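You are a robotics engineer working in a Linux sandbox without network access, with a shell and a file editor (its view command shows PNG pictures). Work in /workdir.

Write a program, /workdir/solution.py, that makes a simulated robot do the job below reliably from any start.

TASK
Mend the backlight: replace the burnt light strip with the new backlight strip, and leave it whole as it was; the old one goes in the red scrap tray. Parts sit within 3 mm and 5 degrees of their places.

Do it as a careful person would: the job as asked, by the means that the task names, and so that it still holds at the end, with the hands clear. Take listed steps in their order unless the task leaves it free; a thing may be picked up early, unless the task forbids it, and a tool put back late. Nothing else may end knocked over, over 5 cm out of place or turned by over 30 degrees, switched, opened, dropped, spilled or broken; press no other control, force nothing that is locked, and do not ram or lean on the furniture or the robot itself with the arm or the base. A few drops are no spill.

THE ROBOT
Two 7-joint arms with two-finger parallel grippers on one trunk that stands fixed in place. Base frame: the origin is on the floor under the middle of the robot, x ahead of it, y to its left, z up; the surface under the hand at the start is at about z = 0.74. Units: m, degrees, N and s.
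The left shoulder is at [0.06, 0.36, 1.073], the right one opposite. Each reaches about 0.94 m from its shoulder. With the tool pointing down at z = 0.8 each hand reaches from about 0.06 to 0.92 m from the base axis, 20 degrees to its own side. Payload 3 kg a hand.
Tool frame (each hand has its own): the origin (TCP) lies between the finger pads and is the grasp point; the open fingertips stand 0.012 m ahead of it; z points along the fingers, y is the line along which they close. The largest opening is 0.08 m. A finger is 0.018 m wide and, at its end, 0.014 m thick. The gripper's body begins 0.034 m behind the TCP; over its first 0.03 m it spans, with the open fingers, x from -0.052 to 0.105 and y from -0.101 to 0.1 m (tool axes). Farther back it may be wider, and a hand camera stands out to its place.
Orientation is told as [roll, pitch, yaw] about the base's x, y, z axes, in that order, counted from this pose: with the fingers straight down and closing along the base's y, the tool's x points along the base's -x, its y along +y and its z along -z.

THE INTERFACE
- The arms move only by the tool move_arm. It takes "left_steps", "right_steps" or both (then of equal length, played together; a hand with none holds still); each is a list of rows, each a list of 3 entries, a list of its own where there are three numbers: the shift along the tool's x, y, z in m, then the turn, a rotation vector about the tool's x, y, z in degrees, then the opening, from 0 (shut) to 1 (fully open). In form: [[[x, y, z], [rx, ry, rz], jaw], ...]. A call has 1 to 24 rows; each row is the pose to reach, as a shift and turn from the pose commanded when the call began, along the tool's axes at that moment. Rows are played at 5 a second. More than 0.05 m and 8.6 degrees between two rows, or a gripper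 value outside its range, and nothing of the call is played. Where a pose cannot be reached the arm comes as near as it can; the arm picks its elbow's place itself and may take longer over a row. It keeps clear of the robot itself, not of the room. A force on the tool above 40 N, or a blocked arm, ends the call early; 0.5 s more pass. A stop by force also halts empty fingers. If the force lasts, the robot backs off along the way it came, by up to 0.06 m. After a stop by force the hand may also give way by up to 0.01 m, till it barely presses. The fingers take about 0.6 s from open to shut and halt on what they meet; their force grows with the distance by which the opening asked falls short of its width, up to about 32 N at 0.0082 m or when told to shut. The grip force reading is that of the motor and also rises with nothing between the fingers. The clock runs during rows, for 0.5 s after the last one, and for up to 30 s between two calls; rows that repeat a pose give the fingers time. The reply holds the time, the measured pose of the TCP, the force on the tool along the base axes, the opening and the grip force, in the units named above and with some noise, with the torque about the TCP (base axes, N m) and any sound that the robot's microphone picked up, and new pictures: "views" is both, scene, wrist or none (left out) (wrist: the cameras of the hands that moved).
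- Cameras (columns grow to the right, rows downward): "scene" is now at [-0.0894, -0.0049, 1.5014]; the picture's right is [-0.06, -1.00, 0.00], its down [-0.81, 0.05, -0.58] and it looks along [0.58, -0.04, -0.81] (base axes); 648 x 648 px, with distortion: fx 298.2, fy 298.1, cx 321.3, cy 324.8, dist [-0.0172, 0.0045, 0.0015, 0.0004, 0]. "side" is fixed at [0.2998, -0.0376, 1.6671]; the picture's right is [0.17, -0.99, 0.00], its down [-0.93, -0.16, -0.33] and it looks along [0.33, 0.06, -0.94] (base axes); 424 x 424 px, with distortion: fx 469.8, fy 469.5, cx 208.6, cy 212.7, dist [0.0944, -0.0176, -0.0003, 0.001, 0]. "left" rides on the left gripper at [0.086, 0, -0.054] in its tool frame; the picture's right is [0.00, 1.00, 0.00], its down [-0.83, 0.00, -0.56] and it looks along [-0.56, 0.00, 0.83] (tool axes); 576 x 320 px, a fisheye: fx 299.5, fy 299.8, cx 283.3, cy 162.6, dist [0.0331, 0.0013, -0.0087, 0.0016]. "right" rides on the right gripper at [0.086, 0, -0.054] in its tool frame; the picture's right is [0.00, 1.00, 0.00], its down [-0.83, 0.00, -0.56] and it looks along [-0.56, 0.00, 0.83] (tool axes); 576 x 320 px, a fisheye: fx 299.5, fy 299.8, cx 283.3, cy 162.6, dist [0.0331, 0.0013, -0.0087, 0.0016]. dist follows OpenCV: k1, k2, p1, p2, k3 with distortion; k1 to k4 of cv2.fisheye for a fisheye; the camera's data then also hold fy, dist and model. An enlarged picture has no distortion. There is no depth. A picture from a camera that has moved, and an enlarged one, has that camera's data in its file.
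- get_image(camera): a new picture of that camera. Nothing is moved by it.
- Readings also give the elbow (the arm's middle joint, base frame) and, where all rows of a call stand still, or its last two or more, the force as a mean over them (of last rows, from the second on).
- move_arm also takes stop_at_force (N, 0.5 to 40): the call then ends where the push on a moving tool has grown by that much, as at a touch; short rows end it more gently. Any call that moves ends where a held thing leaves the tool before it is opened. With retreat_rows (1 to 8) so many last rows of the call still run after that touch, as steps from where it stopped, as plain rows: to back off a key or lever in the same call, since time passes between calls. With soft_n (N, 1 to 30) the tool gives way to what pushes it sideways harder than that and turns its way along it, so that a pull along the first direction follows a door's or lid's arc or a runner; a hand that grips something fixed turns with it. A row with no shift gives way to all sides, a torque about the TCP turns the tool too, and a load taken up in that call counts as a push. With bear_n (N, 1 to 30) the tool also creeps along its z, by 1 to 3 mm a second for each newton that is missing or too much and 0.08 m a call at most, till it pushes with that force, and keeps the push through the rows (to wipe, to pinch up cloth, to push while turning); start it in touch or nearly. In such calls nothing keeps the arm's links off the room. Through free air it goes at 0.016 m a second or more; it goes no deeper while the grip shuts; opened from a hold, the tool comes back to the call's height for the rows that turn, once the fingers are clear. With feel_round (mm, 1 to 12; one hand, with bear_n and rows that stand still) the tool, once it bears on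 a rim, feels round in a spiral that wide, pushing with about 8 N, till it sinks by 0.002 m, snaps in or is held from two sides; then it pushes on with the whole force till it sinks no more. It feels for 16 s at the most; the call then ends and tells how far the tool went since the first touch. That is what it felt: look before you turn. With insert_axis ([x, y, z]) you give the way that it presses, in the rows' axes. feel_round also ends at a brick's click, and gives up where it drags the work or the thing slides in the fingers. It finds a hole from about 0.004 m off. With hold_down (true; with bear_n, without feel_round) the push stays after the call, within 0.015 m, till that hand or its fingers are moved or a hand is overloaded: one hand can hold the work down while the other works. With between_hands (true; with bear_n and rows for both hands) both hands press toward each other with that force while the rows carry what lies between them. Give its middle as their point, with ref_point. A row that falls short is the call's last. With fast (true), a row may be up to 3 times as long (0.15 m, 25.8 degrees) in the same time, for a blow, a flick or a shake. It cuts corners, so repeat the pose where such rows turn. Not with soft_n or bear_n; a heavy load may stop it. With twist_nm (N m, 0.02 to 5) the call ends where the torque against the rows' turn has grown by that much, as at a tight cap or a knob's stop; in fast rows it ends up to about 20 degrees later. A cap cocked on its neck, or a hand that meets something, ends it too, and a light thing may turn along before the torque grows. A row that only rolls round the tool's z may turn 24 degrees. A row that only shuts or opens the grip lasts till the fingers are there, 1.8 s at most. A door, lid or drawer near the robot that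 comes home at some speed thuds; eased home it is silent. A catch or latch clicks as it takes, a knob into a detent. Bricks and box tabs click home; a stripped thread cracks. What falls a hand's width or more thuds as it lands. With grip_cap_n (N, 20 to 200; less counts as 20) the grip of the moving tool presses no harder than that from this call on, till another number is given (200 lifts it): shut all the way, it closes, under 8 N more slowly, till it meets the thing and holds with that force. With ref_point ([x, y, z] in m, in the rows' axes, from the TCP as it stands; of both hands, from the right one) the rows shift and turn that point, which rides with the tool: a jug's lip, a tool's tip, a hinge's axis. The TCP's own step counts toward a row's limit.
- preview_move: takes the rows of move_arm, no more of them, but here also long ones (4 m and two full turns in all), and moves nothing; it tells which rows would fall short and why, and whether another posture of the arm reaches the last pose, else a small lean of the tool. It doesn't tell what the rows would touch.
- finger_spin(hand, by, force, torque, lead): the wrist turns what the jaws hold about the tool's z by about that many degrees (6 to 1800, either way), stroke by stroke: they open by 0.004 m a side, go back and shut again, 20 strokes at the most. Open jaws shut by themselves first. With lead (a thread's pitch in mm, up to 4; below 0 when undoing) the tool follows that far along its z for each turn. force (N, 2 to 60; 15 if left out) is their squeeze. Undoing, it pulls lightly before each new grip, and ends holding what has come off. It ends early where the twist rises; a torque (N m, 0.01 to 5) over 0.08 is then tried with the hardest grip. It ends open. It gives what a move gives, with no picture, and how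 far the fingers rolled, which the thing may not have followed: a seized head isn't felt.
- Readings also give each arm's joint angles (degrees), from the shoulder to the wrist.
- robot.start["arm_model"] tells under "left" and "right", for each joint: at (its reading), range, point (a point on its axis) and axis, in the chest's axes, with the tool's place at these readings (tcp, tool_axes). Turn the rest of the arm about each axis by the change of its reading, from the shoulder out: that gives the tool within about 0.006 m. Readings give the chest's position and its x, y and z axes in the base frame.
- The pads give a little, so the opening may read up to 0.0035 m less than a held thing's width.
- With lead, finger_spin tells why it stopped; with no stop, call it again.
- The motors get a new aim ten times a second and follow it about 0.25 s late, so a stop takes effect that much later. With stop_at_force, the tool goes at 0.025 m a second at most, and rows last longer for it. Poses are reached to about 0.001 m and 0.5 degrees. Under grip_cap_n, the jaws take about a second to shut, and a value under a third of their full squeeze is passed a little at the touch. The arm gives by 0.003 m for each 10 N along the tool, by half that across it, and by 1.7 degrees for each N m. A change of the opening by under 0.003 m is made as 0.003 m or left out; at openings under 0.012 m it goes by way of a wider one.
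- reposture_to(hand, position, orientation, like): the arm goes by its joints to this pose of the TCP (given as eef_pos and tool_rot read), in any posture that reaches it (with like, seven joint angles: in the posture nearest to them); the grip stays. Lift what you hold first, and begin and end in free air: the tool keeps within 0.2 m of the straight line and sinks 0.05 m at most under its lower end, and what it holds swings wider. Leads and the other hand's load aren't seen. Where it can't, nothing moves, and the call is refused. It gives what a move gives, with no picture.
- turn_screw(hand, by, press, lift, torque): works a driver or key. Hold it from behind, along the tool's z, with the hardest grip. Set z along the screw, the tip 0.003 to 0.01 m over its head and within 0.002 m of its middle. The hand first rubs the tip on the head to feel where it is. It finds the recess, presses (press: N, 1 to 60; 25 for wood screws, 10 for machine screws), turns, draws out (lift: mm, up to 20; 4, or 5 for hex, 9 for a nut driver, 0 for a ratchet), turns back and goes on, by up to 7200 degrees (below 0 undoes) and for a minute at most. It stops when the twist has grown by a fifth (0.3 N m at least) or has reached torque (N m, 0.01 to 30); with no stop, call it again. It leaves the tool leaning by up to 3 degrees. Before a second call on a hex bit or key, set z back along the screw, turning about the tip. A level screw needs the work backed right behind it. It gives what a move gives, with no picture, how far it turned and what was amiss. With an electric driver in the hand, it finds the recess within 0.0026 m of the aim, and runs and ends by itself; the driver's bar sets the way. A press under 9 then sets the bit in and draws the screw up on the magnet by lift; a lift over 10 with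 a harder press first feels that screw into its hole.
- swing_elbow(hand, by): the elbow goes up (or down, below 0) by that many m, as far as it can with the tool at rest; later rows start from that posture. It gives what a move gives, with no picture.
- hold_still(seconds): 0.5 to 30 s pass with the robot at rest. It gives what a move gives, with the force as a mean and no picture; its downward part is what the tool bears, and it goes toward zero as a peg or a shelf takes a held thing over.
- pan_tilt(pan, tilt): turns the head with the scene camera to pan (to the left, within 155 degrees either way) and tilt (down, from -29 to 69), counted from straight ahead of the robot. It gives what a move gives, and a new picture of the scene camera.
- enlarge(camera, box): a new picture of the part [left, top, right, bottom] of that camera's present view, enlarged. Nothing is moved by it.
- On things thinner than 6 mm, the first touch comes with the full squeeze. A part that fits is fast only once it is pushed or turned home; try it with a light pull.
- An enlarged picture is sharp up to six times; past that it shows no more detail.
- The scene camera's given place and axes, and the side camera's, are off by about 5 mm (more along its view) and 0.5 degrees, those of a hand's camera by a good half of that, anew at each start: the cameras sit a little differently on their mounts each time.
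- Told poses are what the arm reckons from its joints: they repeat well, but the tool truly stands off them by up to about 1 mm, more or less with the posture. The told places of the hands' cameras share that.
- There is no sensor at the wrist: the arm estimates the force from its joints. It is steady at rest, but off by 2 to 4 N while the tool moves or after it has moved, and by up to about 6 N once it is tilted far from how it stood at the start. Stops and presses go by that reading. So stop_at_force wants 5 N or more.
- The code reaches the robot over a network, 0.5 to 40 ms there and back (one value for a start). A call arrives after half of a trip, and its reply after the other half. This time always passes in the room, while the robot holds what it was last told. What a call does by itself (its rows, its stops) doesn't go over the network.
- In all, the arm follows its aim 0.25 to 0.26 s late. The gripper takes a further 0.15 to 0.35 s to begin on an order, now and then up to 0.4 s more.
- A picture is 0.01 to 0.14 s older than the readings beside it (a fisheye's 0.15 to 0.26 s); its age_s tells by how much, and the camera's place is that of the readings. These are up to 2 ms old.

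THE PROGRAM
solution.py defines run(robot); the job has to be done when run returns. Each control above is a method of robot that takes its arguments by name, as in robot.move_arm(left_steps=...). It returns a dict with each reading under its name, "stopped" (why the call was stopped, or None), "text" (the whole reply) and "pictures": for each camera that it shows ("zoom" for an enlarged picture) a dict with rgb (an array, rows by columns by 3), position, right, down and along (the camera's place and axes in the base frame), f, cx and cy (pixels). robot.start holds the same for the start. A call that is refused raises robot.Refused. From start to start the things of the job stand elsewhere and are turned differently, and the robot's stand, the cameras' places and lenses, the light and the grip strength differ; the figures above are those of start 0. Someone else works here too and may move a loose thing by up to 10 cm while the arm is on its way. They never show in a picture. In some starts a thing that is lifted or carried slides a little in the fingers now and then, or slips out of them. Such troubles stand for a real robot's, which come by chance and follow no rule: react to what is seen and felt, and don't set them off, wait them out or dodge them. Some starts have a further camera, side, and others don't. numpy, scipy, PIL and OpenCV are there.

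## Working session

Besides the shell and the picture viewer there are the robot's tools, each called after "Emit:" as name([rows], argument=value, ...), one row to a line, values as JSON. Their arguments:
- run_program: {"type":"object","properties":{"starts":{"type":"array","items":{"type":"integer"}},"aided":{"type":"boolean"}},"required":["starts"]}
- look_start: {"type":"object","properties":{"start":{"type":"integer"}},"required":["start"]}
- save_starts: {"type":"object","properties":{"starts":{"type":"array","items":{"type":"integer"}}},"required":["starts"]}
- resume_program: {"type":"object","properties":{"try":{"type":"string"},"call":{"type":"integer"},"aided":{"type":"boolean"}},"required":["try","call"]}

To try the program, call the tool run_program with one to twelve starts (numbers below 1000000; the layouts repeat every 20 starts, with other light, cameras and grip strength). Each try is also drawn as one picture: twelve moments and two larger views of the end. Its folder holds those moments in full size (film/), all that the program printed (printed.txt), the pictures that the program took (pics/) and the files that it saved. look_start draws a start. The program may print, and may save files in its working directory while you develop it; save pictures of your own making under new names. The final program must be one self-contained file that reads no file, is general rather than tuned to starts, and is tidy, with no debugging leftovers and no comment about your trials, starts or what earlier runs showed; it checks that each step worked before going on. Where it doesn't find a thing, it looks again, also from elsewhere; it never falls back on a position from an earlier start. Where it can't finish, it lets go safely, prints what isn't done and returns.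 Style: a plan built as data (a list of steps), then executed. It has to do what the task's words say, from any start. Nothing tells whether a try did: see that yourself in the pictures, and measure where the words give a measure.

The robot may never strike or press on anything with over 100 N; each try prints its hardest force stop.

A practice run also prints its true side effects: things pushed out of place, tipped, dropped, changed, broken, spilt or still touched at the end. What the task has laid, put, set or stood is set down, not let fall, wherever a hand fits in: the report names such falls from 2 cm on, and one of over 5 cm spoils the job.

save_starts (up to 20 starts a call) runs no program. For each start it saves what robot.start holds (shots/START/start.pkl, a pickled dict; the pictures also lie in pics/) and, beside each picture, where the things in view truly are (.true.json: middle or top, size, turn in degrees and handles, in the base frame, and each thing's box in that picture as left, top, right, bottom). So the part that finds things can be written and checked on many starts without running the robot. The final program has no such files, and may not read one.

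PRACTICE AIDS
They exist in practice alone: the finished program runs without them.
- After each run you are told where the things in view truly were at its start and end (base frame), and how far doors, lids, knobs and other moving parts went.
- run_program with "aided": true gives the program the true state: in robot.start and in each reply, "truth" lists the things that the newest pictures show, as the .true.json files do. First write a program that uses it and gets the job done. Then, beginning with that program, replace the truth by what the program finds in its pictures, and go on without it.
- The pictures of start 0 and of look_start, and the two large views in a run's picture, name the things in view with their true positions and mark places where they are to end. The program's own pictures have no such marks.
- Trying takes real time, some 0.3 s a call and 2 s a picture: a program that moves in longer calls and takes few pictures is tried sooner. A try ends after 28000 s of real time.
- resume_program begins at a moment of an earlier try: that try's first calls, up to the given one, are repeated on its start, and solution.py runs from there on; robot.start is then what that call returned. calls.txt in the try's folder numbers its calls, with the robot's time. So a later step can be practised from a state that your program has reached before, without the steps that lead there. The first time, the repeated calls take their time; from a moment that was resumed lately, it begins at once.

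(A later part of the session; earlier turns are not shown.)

```bash
cd /workdir && sed -n 1,390p src/g_job.py
```

```text
# ---------------------------------------------------------------- the parts

@dataclass(eq=False)
class Kind:
    """What parts of one kind have in common. Lengths in m."""
    shape: Shape
    widths: tuple           # the least and the most that the jaws read when they hold it
    entry: float            # how high over its seat it stays if it misses
    inside: float           # the height under which it has found its way in
    snap: float             # the hardest push that may be needed to snap it on; 0 if it is only laid in
    viewpoint: np.ndarray   # the tool's pose for a close look, in the axes of its grip
    pecks: list             # shifts along its x and y, in mm, to try when it misses its seat
    play: np.ndarray = None     # how far it may sit off its usual place in the fingers, if the hand's camera can tell
    leeway: float = 0.045   # how far to either side of its usual grip the fingers can take it
    dig: float = 0.0        # how much deeper than usual the fingers feel for one whose height is unsure
    droop: float = 0.0      # how far it may hang down unseen
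    leans: tuple = ()       # for a toppled one: how the hand leans to grip it, and to let it go so that it stands


ACROSS = [(0, 0), (0, 0), (1, 0), (-1, 0)]
AROUND = [(0, 0), (0, 1.2), (0, -1.2), (1.2, 0), (-1.2, 0)]
SHORT_OF = [(-0.4, 0), (-0.4, 0), (0, 1), (0, -1), (-1.2, 0), (0.8, 0)]
LONG = Kind(LONG_BAR, (0.01, 0.014), 0.009, 0.0065, 38, frame(0.08, 0, -0.06), ACROSS, spread_of(0.5, 0.1, 0.3, 1.5, 0.5, 0.2))
SHORT = replace(LONG, shape=SHORT_BAR, viewpoint=frame(0.02, 0, -0.05), play=spread_of(0.5, 2, 0.3, 1.5, 0.5, 0.2))
SHEET = Kind(DIFFUSER, (0.002, 0.006), 0.014, 0.003, 0, frame(-0.04, 0, -0.06), SHORT_OF, dig=0.016, droop=0.03)
LIGHT = Kind(STRIP, (0.0145, 0.0185), 0.008, 0.003, 0, frame(0.02, 0, -0.05), AROUND, spread_of(0.8, 1.5, 1.5, 1.5, 0.5, 0.5))
PIN_CAP = Kind(CAP, (0.0105, 0.0145), 0.0065, 0.0053, 16, frame(-0.056, 0, -0.07), AROUND, leeway=0.005, dig=0.006)
TOPPLED = [replace(PIN_CAP, widths=(0.0105, 0.0175), snap=0, leans=leans) for leans in ((42, -22), (-22, 42))]


@dataclass(eq=False)
class Part:
    name: str
    kind: Kind
    arm: Arm                    # the arm that handles it
    grip: np.ndarray            # the tool's pose in the part's axes
    seat: np.ndarray = None     # its pose in the pan's axes
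    park: np.ndarray = None     # where it waits, in the axes of the pan as first found
    hold: tuple = None          # where the other hand holds the pan down meanwhile: x, y, z
    offset: float = 0.0         # how far from its grip it is pulled off, to leave room for that hand
    pose: np.ndarray = None     # where it lies; None while it is seated or carried
    in_hand: np.ndarray = None  # its pose in the tool's axes while it is carried
    astray: bool = False        # whether its place, on the board or in the fingers, is unsure
    strayed: bool = False       # whether it has ever been astray, and so may lie on another side
    trail: list = ()            # the poses that it passed just before it slipped out of the fingers


def grip_for(arm, x, y, z):
    """A grip across a part's x, with the camera on the arm's own side. y counts toward that side."""
    return frame(x, y * arm.out, z, -90 * arm.out) @ DOWN


# ---------------------------------------------------------------- the job

BOARD = 0.748               # about how high the board is, till it has been felt
BOARD_EDGES = (-0.197, -0.477), (0.135, 0.41)       # in the axes of the pan as first found
ATTEMPTS = 10               # at each step
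CARRY = 0.049               # a carried part's foot over the board: just clear of the closed pan
CLEAR = 0.085               # an empty hand over the board
OPEN = 0.024                # the fingers on their way to a part
CAP_GRIP = 0, 0, 0.013      # in a support pin's axes
SOLES = np.array([(x, y, 12 - (abs(y) > 28) * (16 + (abs(y) - 28) / 0.6))       # their underside, and the gap between them
                  for x in range(-10, 11, 2) for y in range(-46, 47, 2)]) * MM
LOOKOUTS = [(0, 0, 0), (0, 0, 90), (0, 0.12, 0), (0, -0.12, 0), (0.12, 0, 0), (-0.12, 0, 0), (0, 0.3, 0), (0, -0.3, 0)]
SHIFTS = sorted(itertools.product(np.arange(-20, 21) * 0.006, np.arange(-25, 26) * 0.012), key=norm)


class Job:
    def __init__(self, robot):
        self.link = Link(robot)
        self.left, self.right = left, right = self.link.arms
        self.pan = self.bench = self.tray = self.rests = frame(0.6, 0, BOARD)
        self.bars = [
            Part('right rim bar', SHORT, right, grip_for(right, 0, 0, 0.0127), frame(0, -0.15125, 0.0313, -90),
                 frame(-0.105, -0.39), (0, 0.005, 0.0285)),
            Part('left rim bar', SHORT, left, grip_for(left, 0, 0, 0.0127), frame(0, 0.15125, 0.0313, 90),
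                 frame(-0.144, 0.09), (0, -0.005, 0.0285)),
            Part('near rim bar', LONG, right, grip_for(right, 0, 0, 0.0127), frame(-0.09125, 0, 0.0313),
                 frame(-0.144, -0.14), (-0.04, 0.065, 0.0285), 0.065),
            Part('far rim bar', LONG, right, grip_for(right, 0, 0, 0.0127), frame(0.09125, 0, 0.0313),
                 frame(-0.182, -0.03), (0.03, 0.065, 0.0285), 0.065)]
        self.diffuser = Part('diffuser', SHEET, right, grip_for(right, -0.0895, 0, 0.0152), frame(z=0.027), frame(0.04, -0.34))
        self.caps = [Part('left support pin', PIN_CAP, left, grip_for(left, *CAP_GRIP), park=frame(-0.182, 0.16)),
                     Part('right support pin', PIN_CAP, right, grip_for(right, *CAP_GRIP), park=frame(-0.098, -0.23))]
        self.burnt = Part('burnt strip', LIGHT, left, grip_for(left, 0, 0.026, 0.0085))
        self.new = Part('new strip', LIGHT, left, self.burnt.grip)
        self.parts = self.bars + [self.diffuser] + self.caps + [self.burnt, self.new]
        self.row = None

    # ---- what stands where

    @property
    def board(self):
        return self.bench[2, 3]

    def other(self, arm):
        return self.right if arm is self.left else self.left

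    def seated(self, part):
        return part.pose is None and part.in_hand is None and part.seat is not None

    def at_seat(self, part):
        """Whether a part is in its seat or right over it."""
        if part.seat is None:
            return False
        way = gap(self.pan @ part.seat, self.place_of(part))
        return norm(way[:2]) < 0.007 and (part.kind is PIN_CAP or abs(way[5]) < 2 * DEG)

    def place_of(self, part):
        if part.in_hand is not None:
            return part.arm.pose @ part.in_hand
        return self.pan @ part.seat if self.seated(part) else part.pose

    def placed(self, *but):
        """The parts whose place is known, as a list of (shape, pose)."""
        places = [(part, self.place_of(part)) for part in self.parts if part not in but]
        return [(part.kind.shape, pose) for part, pose in places if pose is not None]

    def fittings(self, shape, places):
        """What stays in the other rows of the open pan: a shape at some (y, z) of each, in the pan's axes."""
        rows = [] if self.seated(self.diffuser) else [x for x in ROWS if x != self.row]
        return [(shape, frame(x * MM, y * MM, z * MM)) for x in rows for y, z in places]

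    def surroundings(self, part):
        """All that is known to stand on the board, but for this part."""
        inside = self.fittings(STRIP, [(0, 9)]) + self.fittings(CAP, [(y, 11) for y in PINS])
        return (self.placed(part) + [(shape, self.pan @ pose) for shape, pose in inside]
                + [(PAN, self.pan), (TRAY, self.tray), (RESTS, self.rests)])

    def on_board(self, points):
        flat = apply(inv(self.bench), points)[..., :2]
        return np.all((flat > BOARD_EDGES[0]) & (flat < BOARD_EDGES[1]))

    def is_free(self, part, points):
        """Whether these points lie over all that surrounds a part."""
        return np.all(relief(points, self.surroundings(part), 0) < points[:, 2] + 0.0015)

    def lowest(self, part, grip):
        """How far over a pose the open fingers stay, round a part, if they are not to land on or grip anything else."""
        points, between = apply(grip, SOLES), np.abs(SOLES[:, 1]) < OPEN / 2
        needs = relief(points, self.surroundings(part), self.board) - points[:, 2]
        ground, ridge = needs[~between].max(), needs[between].max()
        return ridge + 0.0015 if ridge > ground + 0.001 and part.kind is not LIGHT else ground - 0.001

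    def has_room(self, part, pose):
        """Whether the open fingers can get round a part that lies at this pose."""
        return self.lowest(part, pose @ part.grip) < 0.003

    def best_grip(self, part):
        """The tool's pose that leaves the fingers most room round a loose part, as near to the usual one as may be."""
        ways = []
        for turn, share in itertools.product(range(-90, 90, 15) if part in self.caps else [0], np.linspace(-1, 1, 7)):
            grip = part.pose @ part.grip @ frame(yaw=turn) @ frame(share * part.kind.leeway)
            ways.append((max(self.lowest(part, grip) / MM, 0) + abs(turn) / 90 + abs(share) / 2, grip))
        grip = min(ways, key=lambda way: way[0])[1]
        return part.arm.handy(grip) if part in self.caps else grip

    def room_near(self, part, pose, sliding=False):
        """The nearest place to a pose where a part can lie and be gripped; with sliding, one that it can slide to.

        If there is none, it is that pose."""
        feet, shares = apply(pose, part.kind.shape.feet), np.linspace(1, 0.25, 8 if sliding else 1)
        core = apply(pose, 0.8 * part.kind.shape.feet)
        for x, y in SHIFTS[:300 if sliding else None]:
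            if (self.on_board(core + (x, y, 0)) and self.has_room(part, frame(x, y) @ pose)
                    and all(self.is_free(part, feet + (x * share, y * share, 0)) for share in shares)):
                return frame(x, y) @ pose
        return pose

    def fit_pan(self, arm, view, spread):
        """Measure the pan by its edges, its pins and, from high enough, its bars; tells whether it showed."""
        bars = [bar for bar in self.bars if self.seated(bar) and view.eye[2] > self.board + 0.15]
        group = [(PAN, np.eye(4))] + [(bar.kind.shape, bar.seat) for bar in bars] + self.fittings(CAP, [(y, 11) for y in PINS])
        pose, support = fit(view, group, self.pan, spread, self.placed(*bars))
        if support > 0.7:
            self.pan = level(pose, arm.board)
        return support > 0.7

    def fit_part(self, part, view, guess, spread):
        return fit(view, [(part.kind.shape, np.eye(4))], guess, spread, self.placed(part) + [(PAN, self.pan)])

    # ---- looking

    def over_pan(self, arm, x, y, z, turn=90):
        """A tool pose in the pan's axes. y counts toward the arm's side; turn brings the camera round to that side."""
        return self.pan @ frame(x, y * arm.out, z, -turn * arm.out) @ DOWN

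    def go_home(self, arm):
        home = self.bench @ frame(-0.02, 0.32 * arm.out, 0.17, -90 * arm.out) @ DOWN
        if norm(gap(arm.aim, home)) > 0.02:
            try:
                arm.travel(home, self.board + CLEAR)
            except Trouble:
                arm.unfold(home[2, 3])
            arm.swing(home)

    def overlook(self, arm, place, turn):
        """A view of a place from high above: by this arm, or by the other one if the place is well on that side.

        With no turn, the picture's width lies along the length of what has that place."""
        if (place[1, 3] - self.bench[1, 3]) * arm.out < -0.15:
            arm = self.other(arm)
        self.go_home(self.other(arm))
        goal = arm.handy(level(place, self.board + 0.28) @ frame(yaw=-turn * arm.out) @ DOWN) @ frame(0.05)
        goal[0, 3] = min(goal[0, 3], self.bench[0, 3] + 0.05)
        reach = goal[:2, 3] - arm.shoulder[:2]
        goal[:2, 3] = arm.shoulder[:2] + reach * np.clip(norm(reach), 0.35, 0.72) / norm(reach)
        arm.travel(goal, self.board + CLEAR)
        return arm.look()

    def locate(self, name, shape, arm, near):
        """Look for a thing from above, first where it should be, then round about. Gives the view and the pose."""
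        for x, y, turn in LOOKOUTS:
            centre = frame(x, y) @ near
            for _ in range(2):
                view = self.overlook(arm, centre, turn)
                pose, score = spot(view, shape, centre, [])
                if score < 0.25 or norm(gap(centre, pose)[:2]) < 0.04:
                    break
                centre = frame(*pose[:3, 3], yaw_of(near))
            if score > 0.45:
                return view, pose
        raise Trouble(f'the {name} is not to be seen')

    def resting(self, part, pose):
        """The poses in which a part may have come to rest at a place: on what is there, in its seat or half in it."""
        things, places, seats = self.surroundings(part), [pose], []
        way = np.full(6, np.inf) if part.seat is None else gap(self.pan @ part.seat, pose)
        if part is self.diffuser:
            things.append((LEDGE, self.pan))
            shifts = [(0, 0.004, -0.004) if abs(shift) < 0.012 else (shift,) for shift in way[:2]]
            places += [self.pan @ frame(x, y) for x, y in itertools.product(*shifts) if abs(way[5]) < 5 * DEG]
        elif norm(way[:2]) < 0.015:
            seats = [self.pan @ part.seat]
        return [settle(part.kind.shape, place, things, self.board) for place in places] + seats

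    def candidates(self, part, view, centre):
        """Where a part that is astray may lie: by its colour if that shows, else by where it was lost."""
        shape, things = part.kind.shape, self.surroundings(part)
        spots = [spot(view, shape, level(centre, self.board + height), things) for height in (0, 0.015, 0.03, 0.045)]
        spots = [plug_ahead(view, pose) if shape is STRIP else pose for pose, score in spots if score > 0.45]
        rests = [rest for pose in spots if self.on_board(pose[:3, 3])
                 for rest in self.resting(part, pose) if abs(rest[2, 3] - pose[2, 3]) < 0.012]
        return rests or [rest for pose in [part.pose, *part.trail] for rest in self.resting(part, pose)]

    def sightings(self, part, view, centre):
        """The poses round a centre at which a view shows a part, the likeliest first."""
        shape, things = part.kind.shape, self.surroundings(part)
        twins = [(other, pose) for other, pose in things if other.patch[0] == shape.patch[0]]
        if part in self.caps:
            pose, score = spot(view, shape, frame(*centre[:2, 3], self.board + 0.006, yaw_of(self.bench)), twins)
            return [pose] if score > 0.32 and self.on_board(pose[:3, 3]) else []
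        fits = [self.fit_part(part, view, guess, spread_of(4, 4, 0.5, 1, 2, 0.1)) for guess in self.candidates(part, view, centre)]
        poses = [pose for pose, support in sorted(fits, key=lambda result: -result[1])
                 if support > 0.6 and np.mean(relief(apply(pose, shape.feet), twins, 0) > 0) < 0.4]
        return poses and poses + self.resting(part, poses[0])

    def track_down(self, part):
        """Look for a part that is astray, first where it was lost, then round about. Gives the likely poses."""
        for x, y, turn in LOOKOUTS:
            centre = frame(x, y) @ part.pose
            poses = self.sightings(part, self.overlook(part.arm, centre, turn), centre)
            if poses:
                return poses
        raise Trouble(f'the {part.name} is not to be seen')

    def close_view(self, part, pose):
        self.go_home(self.other(part.arm))
        part.arm.opening = OPEN
        part.arm.travel(level(pose) @ part.grip @ part.kind.viewpoint, self.board + CLEAR)
        return part.arm.look()

    def measure_cap(self, cap):
        """Measure a loose support pin by its outline. One that has toppled goes to the arm that can stand it up."""
        near = pose = self.track_down(cap)[0] if cap.astray else cap.pose
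        view, was_astray, cap.astray = self.close_view(cap, near), cap.astray, True
        patch = blue_patch(view, apply(near, (0, 0, 0.0075)))
        if patch is None:
            raise Trouble(f'the {cap.name} is not where it was')
        for _ in range(2):
            x, y, tip = stance(view, patch, pose)
            ground = relief(np.array([(x, y, 0)]), self.surroundings(cap), self.board)[0]
            pose = frame(x, y, min(ground, self.board + 0.016), yaw_of(self.bench) if tip is None else (tip + 90) % 180 - 90)
        if norm(gap(near, pose)[:2]) > 0.012:
            raise Trouble(f'the {cap.name} is not where it was')
        cap.kind = PIN_CAP if tip is None else TOPPLED[not -90 <= tip < 90]
        cap.pose, cap.astray = pose, was_astray or tip is not None
        if tip is not None and cap.arm is not self.diffuser.arm:
            self.hand_over(cap, self.diffuser.arm)
            self.measure_cap(cap)

    def measure(self, part):
        """Measure from close by where a loose part lies."""
        if part in self.caps:
            return self.measure_cap(part)
        guesses = self.track_down(part) if part.astray else [part.pose]
        along = 0.5 if part in self.bars else 3         # a bar's open end shows two edges
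        spread = spread_of(3, 3, 0.5, 0.5, 1, 0.1) if part.astray else spread_of(3, along, 0.2, 0.1, 1.5)
        view = self.close_view(part, guesses[0])
        pose, support = best_of(self.fit_part(part, view, guess, spread) for guess in guesses)
        if support < 0.5 or not (part.astray or ends_show(view, part.kind.shape, pose, self.placed(part) + [(PAN, self.pan)])):
            part.astray = True
            raise Trouble(f'the {part.name} is not where it was')
        part.pose = pose if part.astray else level(pose)

    def take_stock(self):
        """See whether any of the parts that wait on the board has been moved."""
        for part in self.parts:
            if part.pose is not None and part.park is not None and not part.astray:
                with suppress(Trouble):
                    pose = self.track_down(part)[0]
                    if norm(gap(part.pose, pose)[:2]) > 0.008:
                        part.pose, part.astray = pose, True

    def take_turn(self, arm):
        """Send the other arm away, and measure the pan with this one."""
        self.pan, self.bench = level(self.pan, arm.board), level(self.bench, arm.board)
        x, y, turn = (-0.025, 0.065, 45) if self.seated(self.diffuser) else (0, 0.11, 90)
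        for _ in range(3):
            self.go_home(self.other(arm))
            arm.travel(self.over_pan(arm, x, y, 0.125, turn), self.board + CLEAR)
            if self.fit_pan(arm, arm.look(), spread_of(3, 3, 0.2, 0.03, 1.2)):
                return
            view, self.pan = self.locate('pan', PAN if self.seated(self.diffuser) else OPEN_PAN, arm, self.pan)
            self.fit_pan(arm, view, spread_of(6, 6, 0.2, 0.03, 2))
        raise Trouble('the pan cannot be measured')

    # ---- handling one part

    def grip_on(self, part):
        return part.grip @ frame(part.offset if self.at_seat(part) else 0)

    def close_on(self, part, grip, depth=0.0):
        """Come down on a part with the open hand to a pose, feel on for some depth or stop short by it, and grip."""
        arm = part.arm
        arm.glide(raised(grip, 0.022))
        if arm.touch(raised(grip, max(-depth, 0)), 10, 0.025):
            if arm.pose[2, 3] > grip[2, 3] + max(part.kind.dig, 0.008):
                raise Trouble(f'something is in the way of gripping the {part.name}')
        elif depth > MM:
            arm.touch(raised(grip, -depth))
        arm.set_jaws(0)
        if not part.kind.widths[0] < arm.width < part.kind.widths[1]:
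            raise Trouble(f'the {part.name} is not between the fingers')

    def take_along(self, part, gripped_at):
        """From now on the gripped part rides with the hand."""
        grip = self.grip_on(part)
        x, _, z = gap(gripped_at, self.place_of(part) @ grip)[:3]
        part.in_hand, part.pose, part.trail = frame(x, 0, z) @ inv(grip), None, ()
        self.link.sounds = ''

    def rest_on_pan(self, arm, x, y, z):
        """Touch the pan with shut fingers, leaning toward the shoulder for reach. Gives the push read in free air."""
        place = self.pan @ frame(x, y, z + 0.0128)
        away = (place[:3, 3] - arm.shoulder) * [1, 1, 0]
        lean = np.cross(away / norm(away), [0, 0, 1]) * np.interp(norm(away), [0.6, 0.8], [7, 12]) * DEG
        goal = frame(*place[:3, 3]) @ nudge(np.r_[0, 0, 0, lean]) @ frame(yaw=yaw_of(place) - 90 * arm.out) @ DOWN
        arm.opening = 0
        arm.swing(frame(0, 0.06 * arm.out, 0.08) @ goal)
        arm.glide(raised(goal, 0.03))
        arm.glide(raised(goal, 0.006), 0.06, rest=2)
        free = arm.push
        if not arm.touch(raised(goal, -0.006), 6):
            raise Trouble('there is nothing to hold down')
        return free

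    def pull_off(self, part):
        """Pull a gripped push fit off the pan, while the other hand holds that down as hard as it needs."""
        arm, helper = part.arm, self.other(part.arm)
        unloaded = self.rest_on_pan(helper, *part.hold)
        gripped_at, start, free = arm.pose, arm.pose[2, 3], arm.push
        self.link.sounds = ''
        for _ in range(45):
            rise, pull, press = arm.pose[2, 3] - start, free - arm.push, helper.push - unloaded
            if 'pop' in self.link.sounds or rise > 0.008 and pull < 3:
                self.take_along(part, gripped_at)
                helper.move(raised(helper.pose, 0.02), 0.05, bump=True)
                return self.go_home(helper)
            if rise > 0.018:
                break
            if press < 8 or rise > 0.0015 and press < min(2 * pull + 6, 32):
                helper.move(raised(helper.aim, -0.001), 0.01, rest=2, bump=True)
            else:
                arm.move(raised(arm.aim, 0.001), 0.005, rest=1, bump=True)
        arm.move(raised(arm.aim, start - arm.aim[2, 3]), 0.015)
        raise Trouble(f'the {part.name} does not come off')
```

```bash
cd /workdir && sed -n 391,760p src/g_job.py
```

```text
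    def take_out(self, part):
        """Grip a part that is in its seat, and free it."""
        arm, grip = part.arm, self.place_of(part) @ self.grip_on(part)
        arm.opening = OPEN
        if part.kind.snap:
            arm.swing(raised(grip, 0.08))
            self.close_on(part, grip)
            self.pull_off(part)
        else:
            arm.travel(raised(grip, 0.08), self.board + CLEAR)
            self.close_on(part, grip)
            self.take_along(part, arm.pose)

    def hand_over(self, cap, arm):
        cap.arm, cap.grip = arm, grip_for(arm, *CAP_GRIP)

    def press_on(self, part, aside=0.0):
        """Touch the top of a loose part with shut fingers, in its middle or so far aside along its x."""
        arm, height = part.arm, relief(np.zeros((1, 3)), [(part.kind.shape, np.eye(4))], 0)[0]
        top = arm.handy(level(part.pose) @ frame(aside, 0, height + 0.012) @ DOWN)
        arm.opening = 0
        arm.travel(raised(top, 0.012), self.board + CLEAR)
        arm.touch(raised(top, -0.006), 6)

    def drag(self, part, place):
        """Slide a loose part to a place, under the fingertips."""
        arm, shift = part.arm, (place - part.pose)[:2, 3]
        self.press_on(part)
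        arm.move(frame(*shift * (1 + 0.004 / max(norm(shift), MM))) @ arm.aim, 0.03, bump=True, bear_n=8)
        self.link.lose_aims()
        part.pose, part.trail = frame(*shift) @ part.pose, ()

    def pick_up(self, part):
        """Grip a loose part, or slide it clear if the fingers have no room. One that was astray stays so till it is set down."""
        self.measure(part)
        arm, rough, part.astray = part.arm, part.astray or not self.has_room(part, part.pose), True
        if part.kind.snap and self.at_seat(part):
            part.pose = self.pan @ part.seat
            self.take_out(part)
        else:
            grip = self.best_grip(part) if rough else part.pose @ part.grip
            lowest = self.lowest(part, grip)
            if lowest > 0.0065 and part not in self.caps:
                place = self.room_near(part, raised(part.pose, 0.002), sliding=True)
                if norm((place - part.pose)[:2, 3]) > MM:
                    self.drag(part, place)
                    raise Trouble(f'the {part.name} had to be slid clear first')
            if part.park is None:
                part.park = inv(self.bench) @ level(part.pose)
            arm.glide(raised(grip, 0.05))
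            self.close_on(part, grip, min(part.kind.dig * rough, -min(lowest, 0.0065)))
            self.take_along(part, arm.pose)
        part.astray = rough
        if rough:
            part.strayed = True
            arm.glide(raised(arm.aim, 0.02), 0.04)

    def check_hold(self, part):
        """Make sure that a carried part is still in the fingers, and measure how it sits there. Gives the view."""
        view = part.arm.look()
        if part.kind.snap and self.link.snapped:
            raise Trouble(f'the {part.name} has snapped on to the pan')
        if part.arm.width < part.kind.widths[0]:
            raise Trouble(f'the {part.name} has left the fingers')
        if part.kind.play is not None:
            held, slid = (self.fit_part(part, view, raised(self.place_of(part), -slide), part.kind.play) for slide in (0, 0.005))
            pose, support = slid if slid[1] > held[1] + 0.1 else held
            if support > 0.5:
                part.in_hand = inv(part.arm.pose) @ pose
            else:
                part.astray = True
        return view

    def bring(self, part, pose, speed=0.1):
        part.arm.glide(pose @ inv(part.in_hand), speed)

    def lift(self, part):
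        """Lift a carried part just clear of the pan. Gives whether it had to rise."""
        sag = 0.15 * abs(part.in_hand[0, 3]) if part in self.bars else part.kind.droop
        here, height = part.arm.aim @ part.in_hand, self.board + CARRY + sag + 0.025 * part.astray
        low = here[2, 3] < height - 0.002
        if low:
            self.bring(part, level(here, height), 0.05)
        return low

    def carry(self, part, goal):
        """Bring a carried part over its goal. Gives the view from there."""
        if self.lift(part):
            self.check_hold(part)
            self.lift(part)
        self.bring(part, level(goal, (part.arm.aim @ part.in_hand)[2, 3]))
        return self.check_hold(part)

    def let_go(self, part, pose):
        """Open the fingers from a part, which then lies at this pose or, with none, is seated."""
        part.pose, part.in_hand = pose, None
        part.arm.set_jaws(OPEN)
        part.arm.glide(raised(part.arm.aim, 0.03), 0.08)

    def set_down(self, part, goal):
        """Lower a carried part to a pose under it till it touches, and let it go."""
        arm = part.arm
        self.bring(part, level(goal, self.board + CARRY - 0.005), 0.05)
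        if not arm.touch(raised(goal, 0.008) @ inv(part.in_hand), 10, 0.025):
            arm.touch(raised(goal, -0.012) @ inv(part.in_hand))
        part.astray = self.place_of(part)[2, 3] > goal[2, 3] + 0.008
        self.let_go(part, level(self.place_of(part), goal[2, 3]))

    def tip_over(self, cap):
        """Grip a toppled support pin with the hand leaning one way, and let it go with the hand leaning the other."""
        arm = cap.arm
        for lean, opening in zip(cap.kind.leans, (0, OPEN)):
            goal = cap.pose @ cap.grip @ frame(pitch=lean)
            arm.glide(raised(goal, 0.032))
            arm.glide(raised(goal, 0.01), 0.05)
            arm.touch(raised(goal, -0.002))
            arm.move(raised(arm.aim, 0.001), 0.02, bump=True)
            arm.set_jaws(opening)
            arm.glide(raised(arm.aim, 0.03), 0.05)

    def stand_up(self, cap):
        """Lay a toppled support pin on the parked diffuser, where the hand has room to lean, and right it there."""
        place = level(self.diffuser.pose) @ frame(0, -0.015, 0.002)
        for _ in range(5):
            self.carry(cap, place)
            self.set_down(cap, place)
            cap.astray = True
            self.measure(cap)
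            if cap.kind.leans and abs(gap(place, cap.pose)[5]) < 25 * DEG:
                self.tip_over(cap)
            self.pick_up(cap)
            if not cap.kind.leans:
                return
        raise Trouble(f'the {cap.name} does not stay upright')

    def roll_over(self, bar):
        """Lay a bar on the seated diffuser, and roll it on to its next side with the fingertips on its edge."""
        place = self.pan @ frame(z=0.029, yaw=yaw_of(bar.seat))
        self.carry(bar, place)
        self.set_down(bar, place)
        bar.astray = True
        self.press_on(bar, 0.011)
        bar.arm.move(frame(*place[:3, :3] @ (0.017, 0, -0.008)) @ bar.arm.aim, 0.015, bump=True)

    def push_home(self, part):
        """Press a push fit on till it snaps. A bar that is down but off along its length takes once it is slid."""
        arm, free = part.arm, part.arm.push
        for _ in range(14):
            if self.link.snapped or arm.push - free > part.kind.snap:
                break
            if arm.move(raised(arm.aim, -0.0015), 0.008, rest=1, bump=True)['stopped']:
                break
        down = raised(arm.pose, -0.0005)
        for slide in (0, -2, 2, -4.5, 4.5):
            if part in self.bars and not self.link.snapped:
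                arm.move(down @ frame(slide * MM), 0.01, rest=1, bump=True)

    def peck(self, part, goal):
        """Lower a carried part to a pose under it; tells whether it went home there."""
        arm, kind = part.arm, part.kind
        self.bring(part, raised(goal, max(kind.entry + 0.007, self.place_of(part)[2, 3] - goal[2, 3] - 0.02)), 0.05)
        self.bring(part, raised(goal, kind.entry + 0.002), 0.015)
        width = arm.width
        arm.touch(raised(goal, -0.003) @ inv(part.in_hand), 6, 0.007)
        entered = (self.place_of(part) @ part.grip)[2, 3] - (goal @ part.grip)[2, 3] < kind.inside
        if not kind.snap:
            return entered and arm.width < width + 0.0002       # one that is caught at its far side pries the jaws apart
        if entered:
            self.push_home(part)
        if not self.link.snapped:                               # it may yet take as the push comes off
            arm.move(raised(arm.pose, 0.004), 0.015, rest=1, bump=True)
        return self.link.snapped

    def seat_part(self, part):
        """Bring a carried part into its seat."""
        arm = part.arm
        aside = frame(0.014 * np.sign(inv(part.seat)[0, 3])) if part in self.bars else np.eye(4)
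        for x, y in part.kind.pecks:
            view = self.carry(part, self.pan @ part.seat @ aside)
            if part.astray:
                raise Trouble(f'the {part.name} sits askew in the fingers')
            if part is not self.diffuser and not self.fit_pan(arm, view, spread_of(1, 1, 0.2, 0.03, 0.3)):
                raise Trouble('the pan is not where it was')
            if self.peck(part, self.pan @ part.seat @ frame(x * MM, y * MM)):
                arm.move(raised(arm.aim, arm.pose[2, 3] - arm.aim[2, 3]), 0.02, bump=True)
                return self.let_go(part, None)
        if part in self.bars and part.strayed:
            self.roll_over(part)
        raise Trouble(f'the {part.name} does not go into its seat')

    def feel_diffuser(self, arm, x, y, turn):
        """Touch the diffuser with shut fingers. Gives how high the board is if the diffuser lies flat in the pan."""
        arm.opening = 0
        arm.travel(self.over_pan(arm, x, y, 0.07, turn), self.board + CLEAR)
        if not arm.touch(raised(arm.aim, -0.06), 6):
            raise Trouble('the diffuser is not to be felt')
        return arm.pose[2, 3] - 0.0408

    # ---- the steps; each one goes on from whatever state an attempt before it has left

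    def survey(self):
        """With the arms aside, find the pan, the tray and the new strip roughly with the head's camera."""
        for arm in (self.left, self.right):
            arm.opening = 0
            arm.glide(frame(0.45, 0.45 * arm.out, 1.0) @ DOWN)
        for pan, tilt in ((0, 50), (-25, 45), (25, 45)):
            view = View(self.link.call('pan_tilt', pan=pan, tilt=tilt)['pictures']['scene'])
            pose, score = spot(view, PAN, frame(0.6, 0, BOARD), [], 0.5)
            if score > 0.6:
                self.pan = self.bench = pose
                break
        self.tray = spot(view, TRAY, self.pan @ frame(yaw=90), [], 0.55)[0]
        self.new.pose = spot(view, STRIP, self.pan @ frame(z=0.01, yaw=90), [(PAN, self.pan)], 0.5)[0]

    def calibrate_camera(self, arm):
        """Feel how high the closed pan is, then learn the camera's true place from three views of it."""
        self.pan = self.locate('pan', PAN, arm, self.pan)[1]
        self.go_home(self.other(arm))
        self.pan = level(self.pan, self.feel_diffuser(arm, -0.02, 0.07, 0))
        arm.fix, views = np.eye(4), []
        for x, y, turn in ((-0.04, 0.05, 0), (0, 0.11, 90), (0.03, 0.07, 175)):
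            arm.travel(self.over_pan(arm, x, y, 0.15, turn), self.board + CLEAR)
            views.append(arm.look())
        fix, pose, support = calibrate(views, [(bar.kind.shape, bar.seat) for bar in self.bars], self.pan)
        if support < 0.7:
            raise Trouble('the pan is not where it was')
        arm.fix = fix
        self.pan = self.bench = level(pose)
        arm.board = self.board
        self.take_turn(arm)

    def find_new_strip(self):
        view, pose = self.locate('new strip', STRIP, self.new.arm, level(self.new.pose, self.board + 0.01))
        self.new.pose = self.rests = plug_ahead(view, pose)

    def set_aside(self, part):
        if self.seated(part):
            self.take_turn(part.arm)
            self.take_out(part)
        elif part.astray and part.in_hand is None:
            self.pick_up(part)
        if part.in_hand is None:
            return
        if part.kind.leans:
            self.stand_up(part)
        goal = self.room_near(part, self.bench @ part.park)
        self.carry(part, goal)
        self.set_down(part, goal)
        if part in self.caps:
            self.hand_over(part, self.link.arms[self.caps.index(part)])

    def find_burnt_strip(self):
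        """The burnt strip is the one that has yellowed."""
        for turn in (90, 0):
            view = self.overlook(self.left, self.pan, turn)
            tints = [yellowness(view, self.pan, [(x, y, 11) for y in (-84, -78, -72, 16, 26, 36)]) for x in ROWS]
            if max(tints) > np.median(tints) + 0.05:
                break
        else:
            raise Trouble('no strip looks burnt')
        self.row = x = ROWS[np.argmax(tints)]
        self.burnt.seat = self.new.seat = frame(x * MM, 0, 0.009)
        for cap, y, lens in zip(self.caps, PINS, (-52, 104)):
            cap.seat, cap.hold = frame(x * MM, y * MM, 0.011), (x * MM, lens * MM, 0.0155)

    def scrap(self, part):
        """Lay a part in the tray, and make sure that it lies inside."""
        if part.in_hand is not None:
            (self.set_aside if part.astray else self.seat_part)(part)
        self.tray = self.locate('tray', TRAY, part.arm, level(self.tray, self.board))[1]
        goal = raised(self.tray, 0.004)
        part.park = inv(self.bench) @ goal
        if self.seated(part):
            self.take_turn(part.arm)
            self.take_out(part)
        else:
            self.pick_up(part)
        if fit(self.carry(part, goal), [(TRAY, np.eye(4))], self.tray, spread_of(3, 3, 1, 0.1, 1), self.placed())[1] < 0.5:
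            raise Trouble('the tray is not where it was')
        self.set_down(part, goal)
        view, self.tray = self.locate('tray', TRAY, part.arm, self.tray)
        pose, score = spot(view, STRIP, raised(self.tray, 0.004), [(STRIP, self.new.pose)])
        ends = apply(inv(self.tray) @ pose, [(0, -0.132, 0), (0, 0.132, 0)])
        if score < 0.4 or np.any(np.abs(ends[:, :2]) > (0.036, 0.152)):
            part.astray = True
            raise Trouble(f'the {part.name} is not in the tray')

    def put_in(self, part):
        if part.in_hand is not None or part.astray and part.park is not None:
            self.set_aside(part)
        if not self.seated(part):
            self.take_turn(part.arm)
            self.pick_up(part)
            if part.astray:
                raise Trouble(f'the {part.name} has to be laid straight first')
            self.seat_part(part)
        if part is self.diffuser and self.feel_diffuser(part.arm, 0, 0, 90) > self.board + 0.0035:
            part.pose, part.astray = self.pan @ part.seat, True
            raise Trouble('the diffuser does not lie flat')

    def finish(self):
        """Look the closed pan over, and draw both hands back."""
        self.take_turn(self.right)
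        self.go_home(self.right)

    def plan(self):
        """The steps of the job: what each is for, its action and that action's arguments."""
        return ([('find the things', self.survey)]
                + [(f'calibrate the {arm.side} camera', self.calibrate_camera, arm) for arm in (self.right, self.left)]
                + [('find the new strip', self.find_new_strip)]
                + [(f'take off the {part.name}', self.set_aside, part) for part in self.bars + [self.diffuser]]
                + [('find the burnt strip', self.find_burnt_strip)]
                + [(f'take off the {cap.name}', self.set_aside, cap) for cap in self.caps]
                + [('scrap the burnt strip', self.scrap, self.burnt)]
                + [(f'put in the {part.name}', self.put_in, part)
                   for part in [self.new] + self.caps[::-1] + [self.diffuser] + self.bars[::-1]]
                + [('look the backlight over', self.finish)])

    # ---- when something goes wrong

    def stand_back(self):
        """Note a part that has snapped on or left the fingers, and take the hands that carry nothing out of the work."""
        self.link.call('hold_still', seconds=1)
        for part in self.parts:
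            if part.in_hand is not None and part.kind.snap and self.link.snapped:
                part.arm.touch(self.pan @ part.seat @ inv(part.in_hand))
                self.let_go(part, None)
            elif part.in_hand is not None and part.arm.width < part.kind.widths[0]:
                part.trail = [level(pose @ part.in_hand) for pose in part.arm.trail()]
                part.pose, part.in_hand, part.astray = level(self.place_of(part)), None, True
        idle = [arm for arm in self.link.arms if not any(part.arm is arm and part.in_hand is not None for part in self.parts)]
        for arm in idle:
            if arm.width > 0.002:
                arm.set_jaws(OPEN)
            arm.unfold(self.board + CLEAR)
        for arm in idle:
            self.go_home(arm)

    def carry_out(self, name, action, *arguments):
        """Do a step, starting it anew when it goes wrong; tells whether it got done."""
        for attempt in range(ATTEMPTS):
            try:
                if attempt:
                    self.stand_back()
                if attempt % 4 == 3 and all(part.in_hand is None for part in self.parts):
                    self.take_stock()
                action(*arguments)
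                return True
            except (Trouble, self.link.robot.Refused) as trouble:
                print(f'Could not {name}: {trouble}.')
        return False

    def give_up(self):
        """Set down what is held, and draw the hands back."""
        self.stand_back()
        for part in self.parts:
            if part.in_hand is not None:
                self.set_aside(part)
        for arm in (self.left, self.right):
            arm.rise_to(self.board + 2 * CLEAR)


def run(robot):
    job = Job(robot)
    steps = job.plan()
    while steps and job.carry_out(*steps[0]):
        steps.pop(0)
    if steps:
        job.carry_out('let go', job.give_up)
        print('Not done:', '; '.join(name for name, *_ in steps))
```

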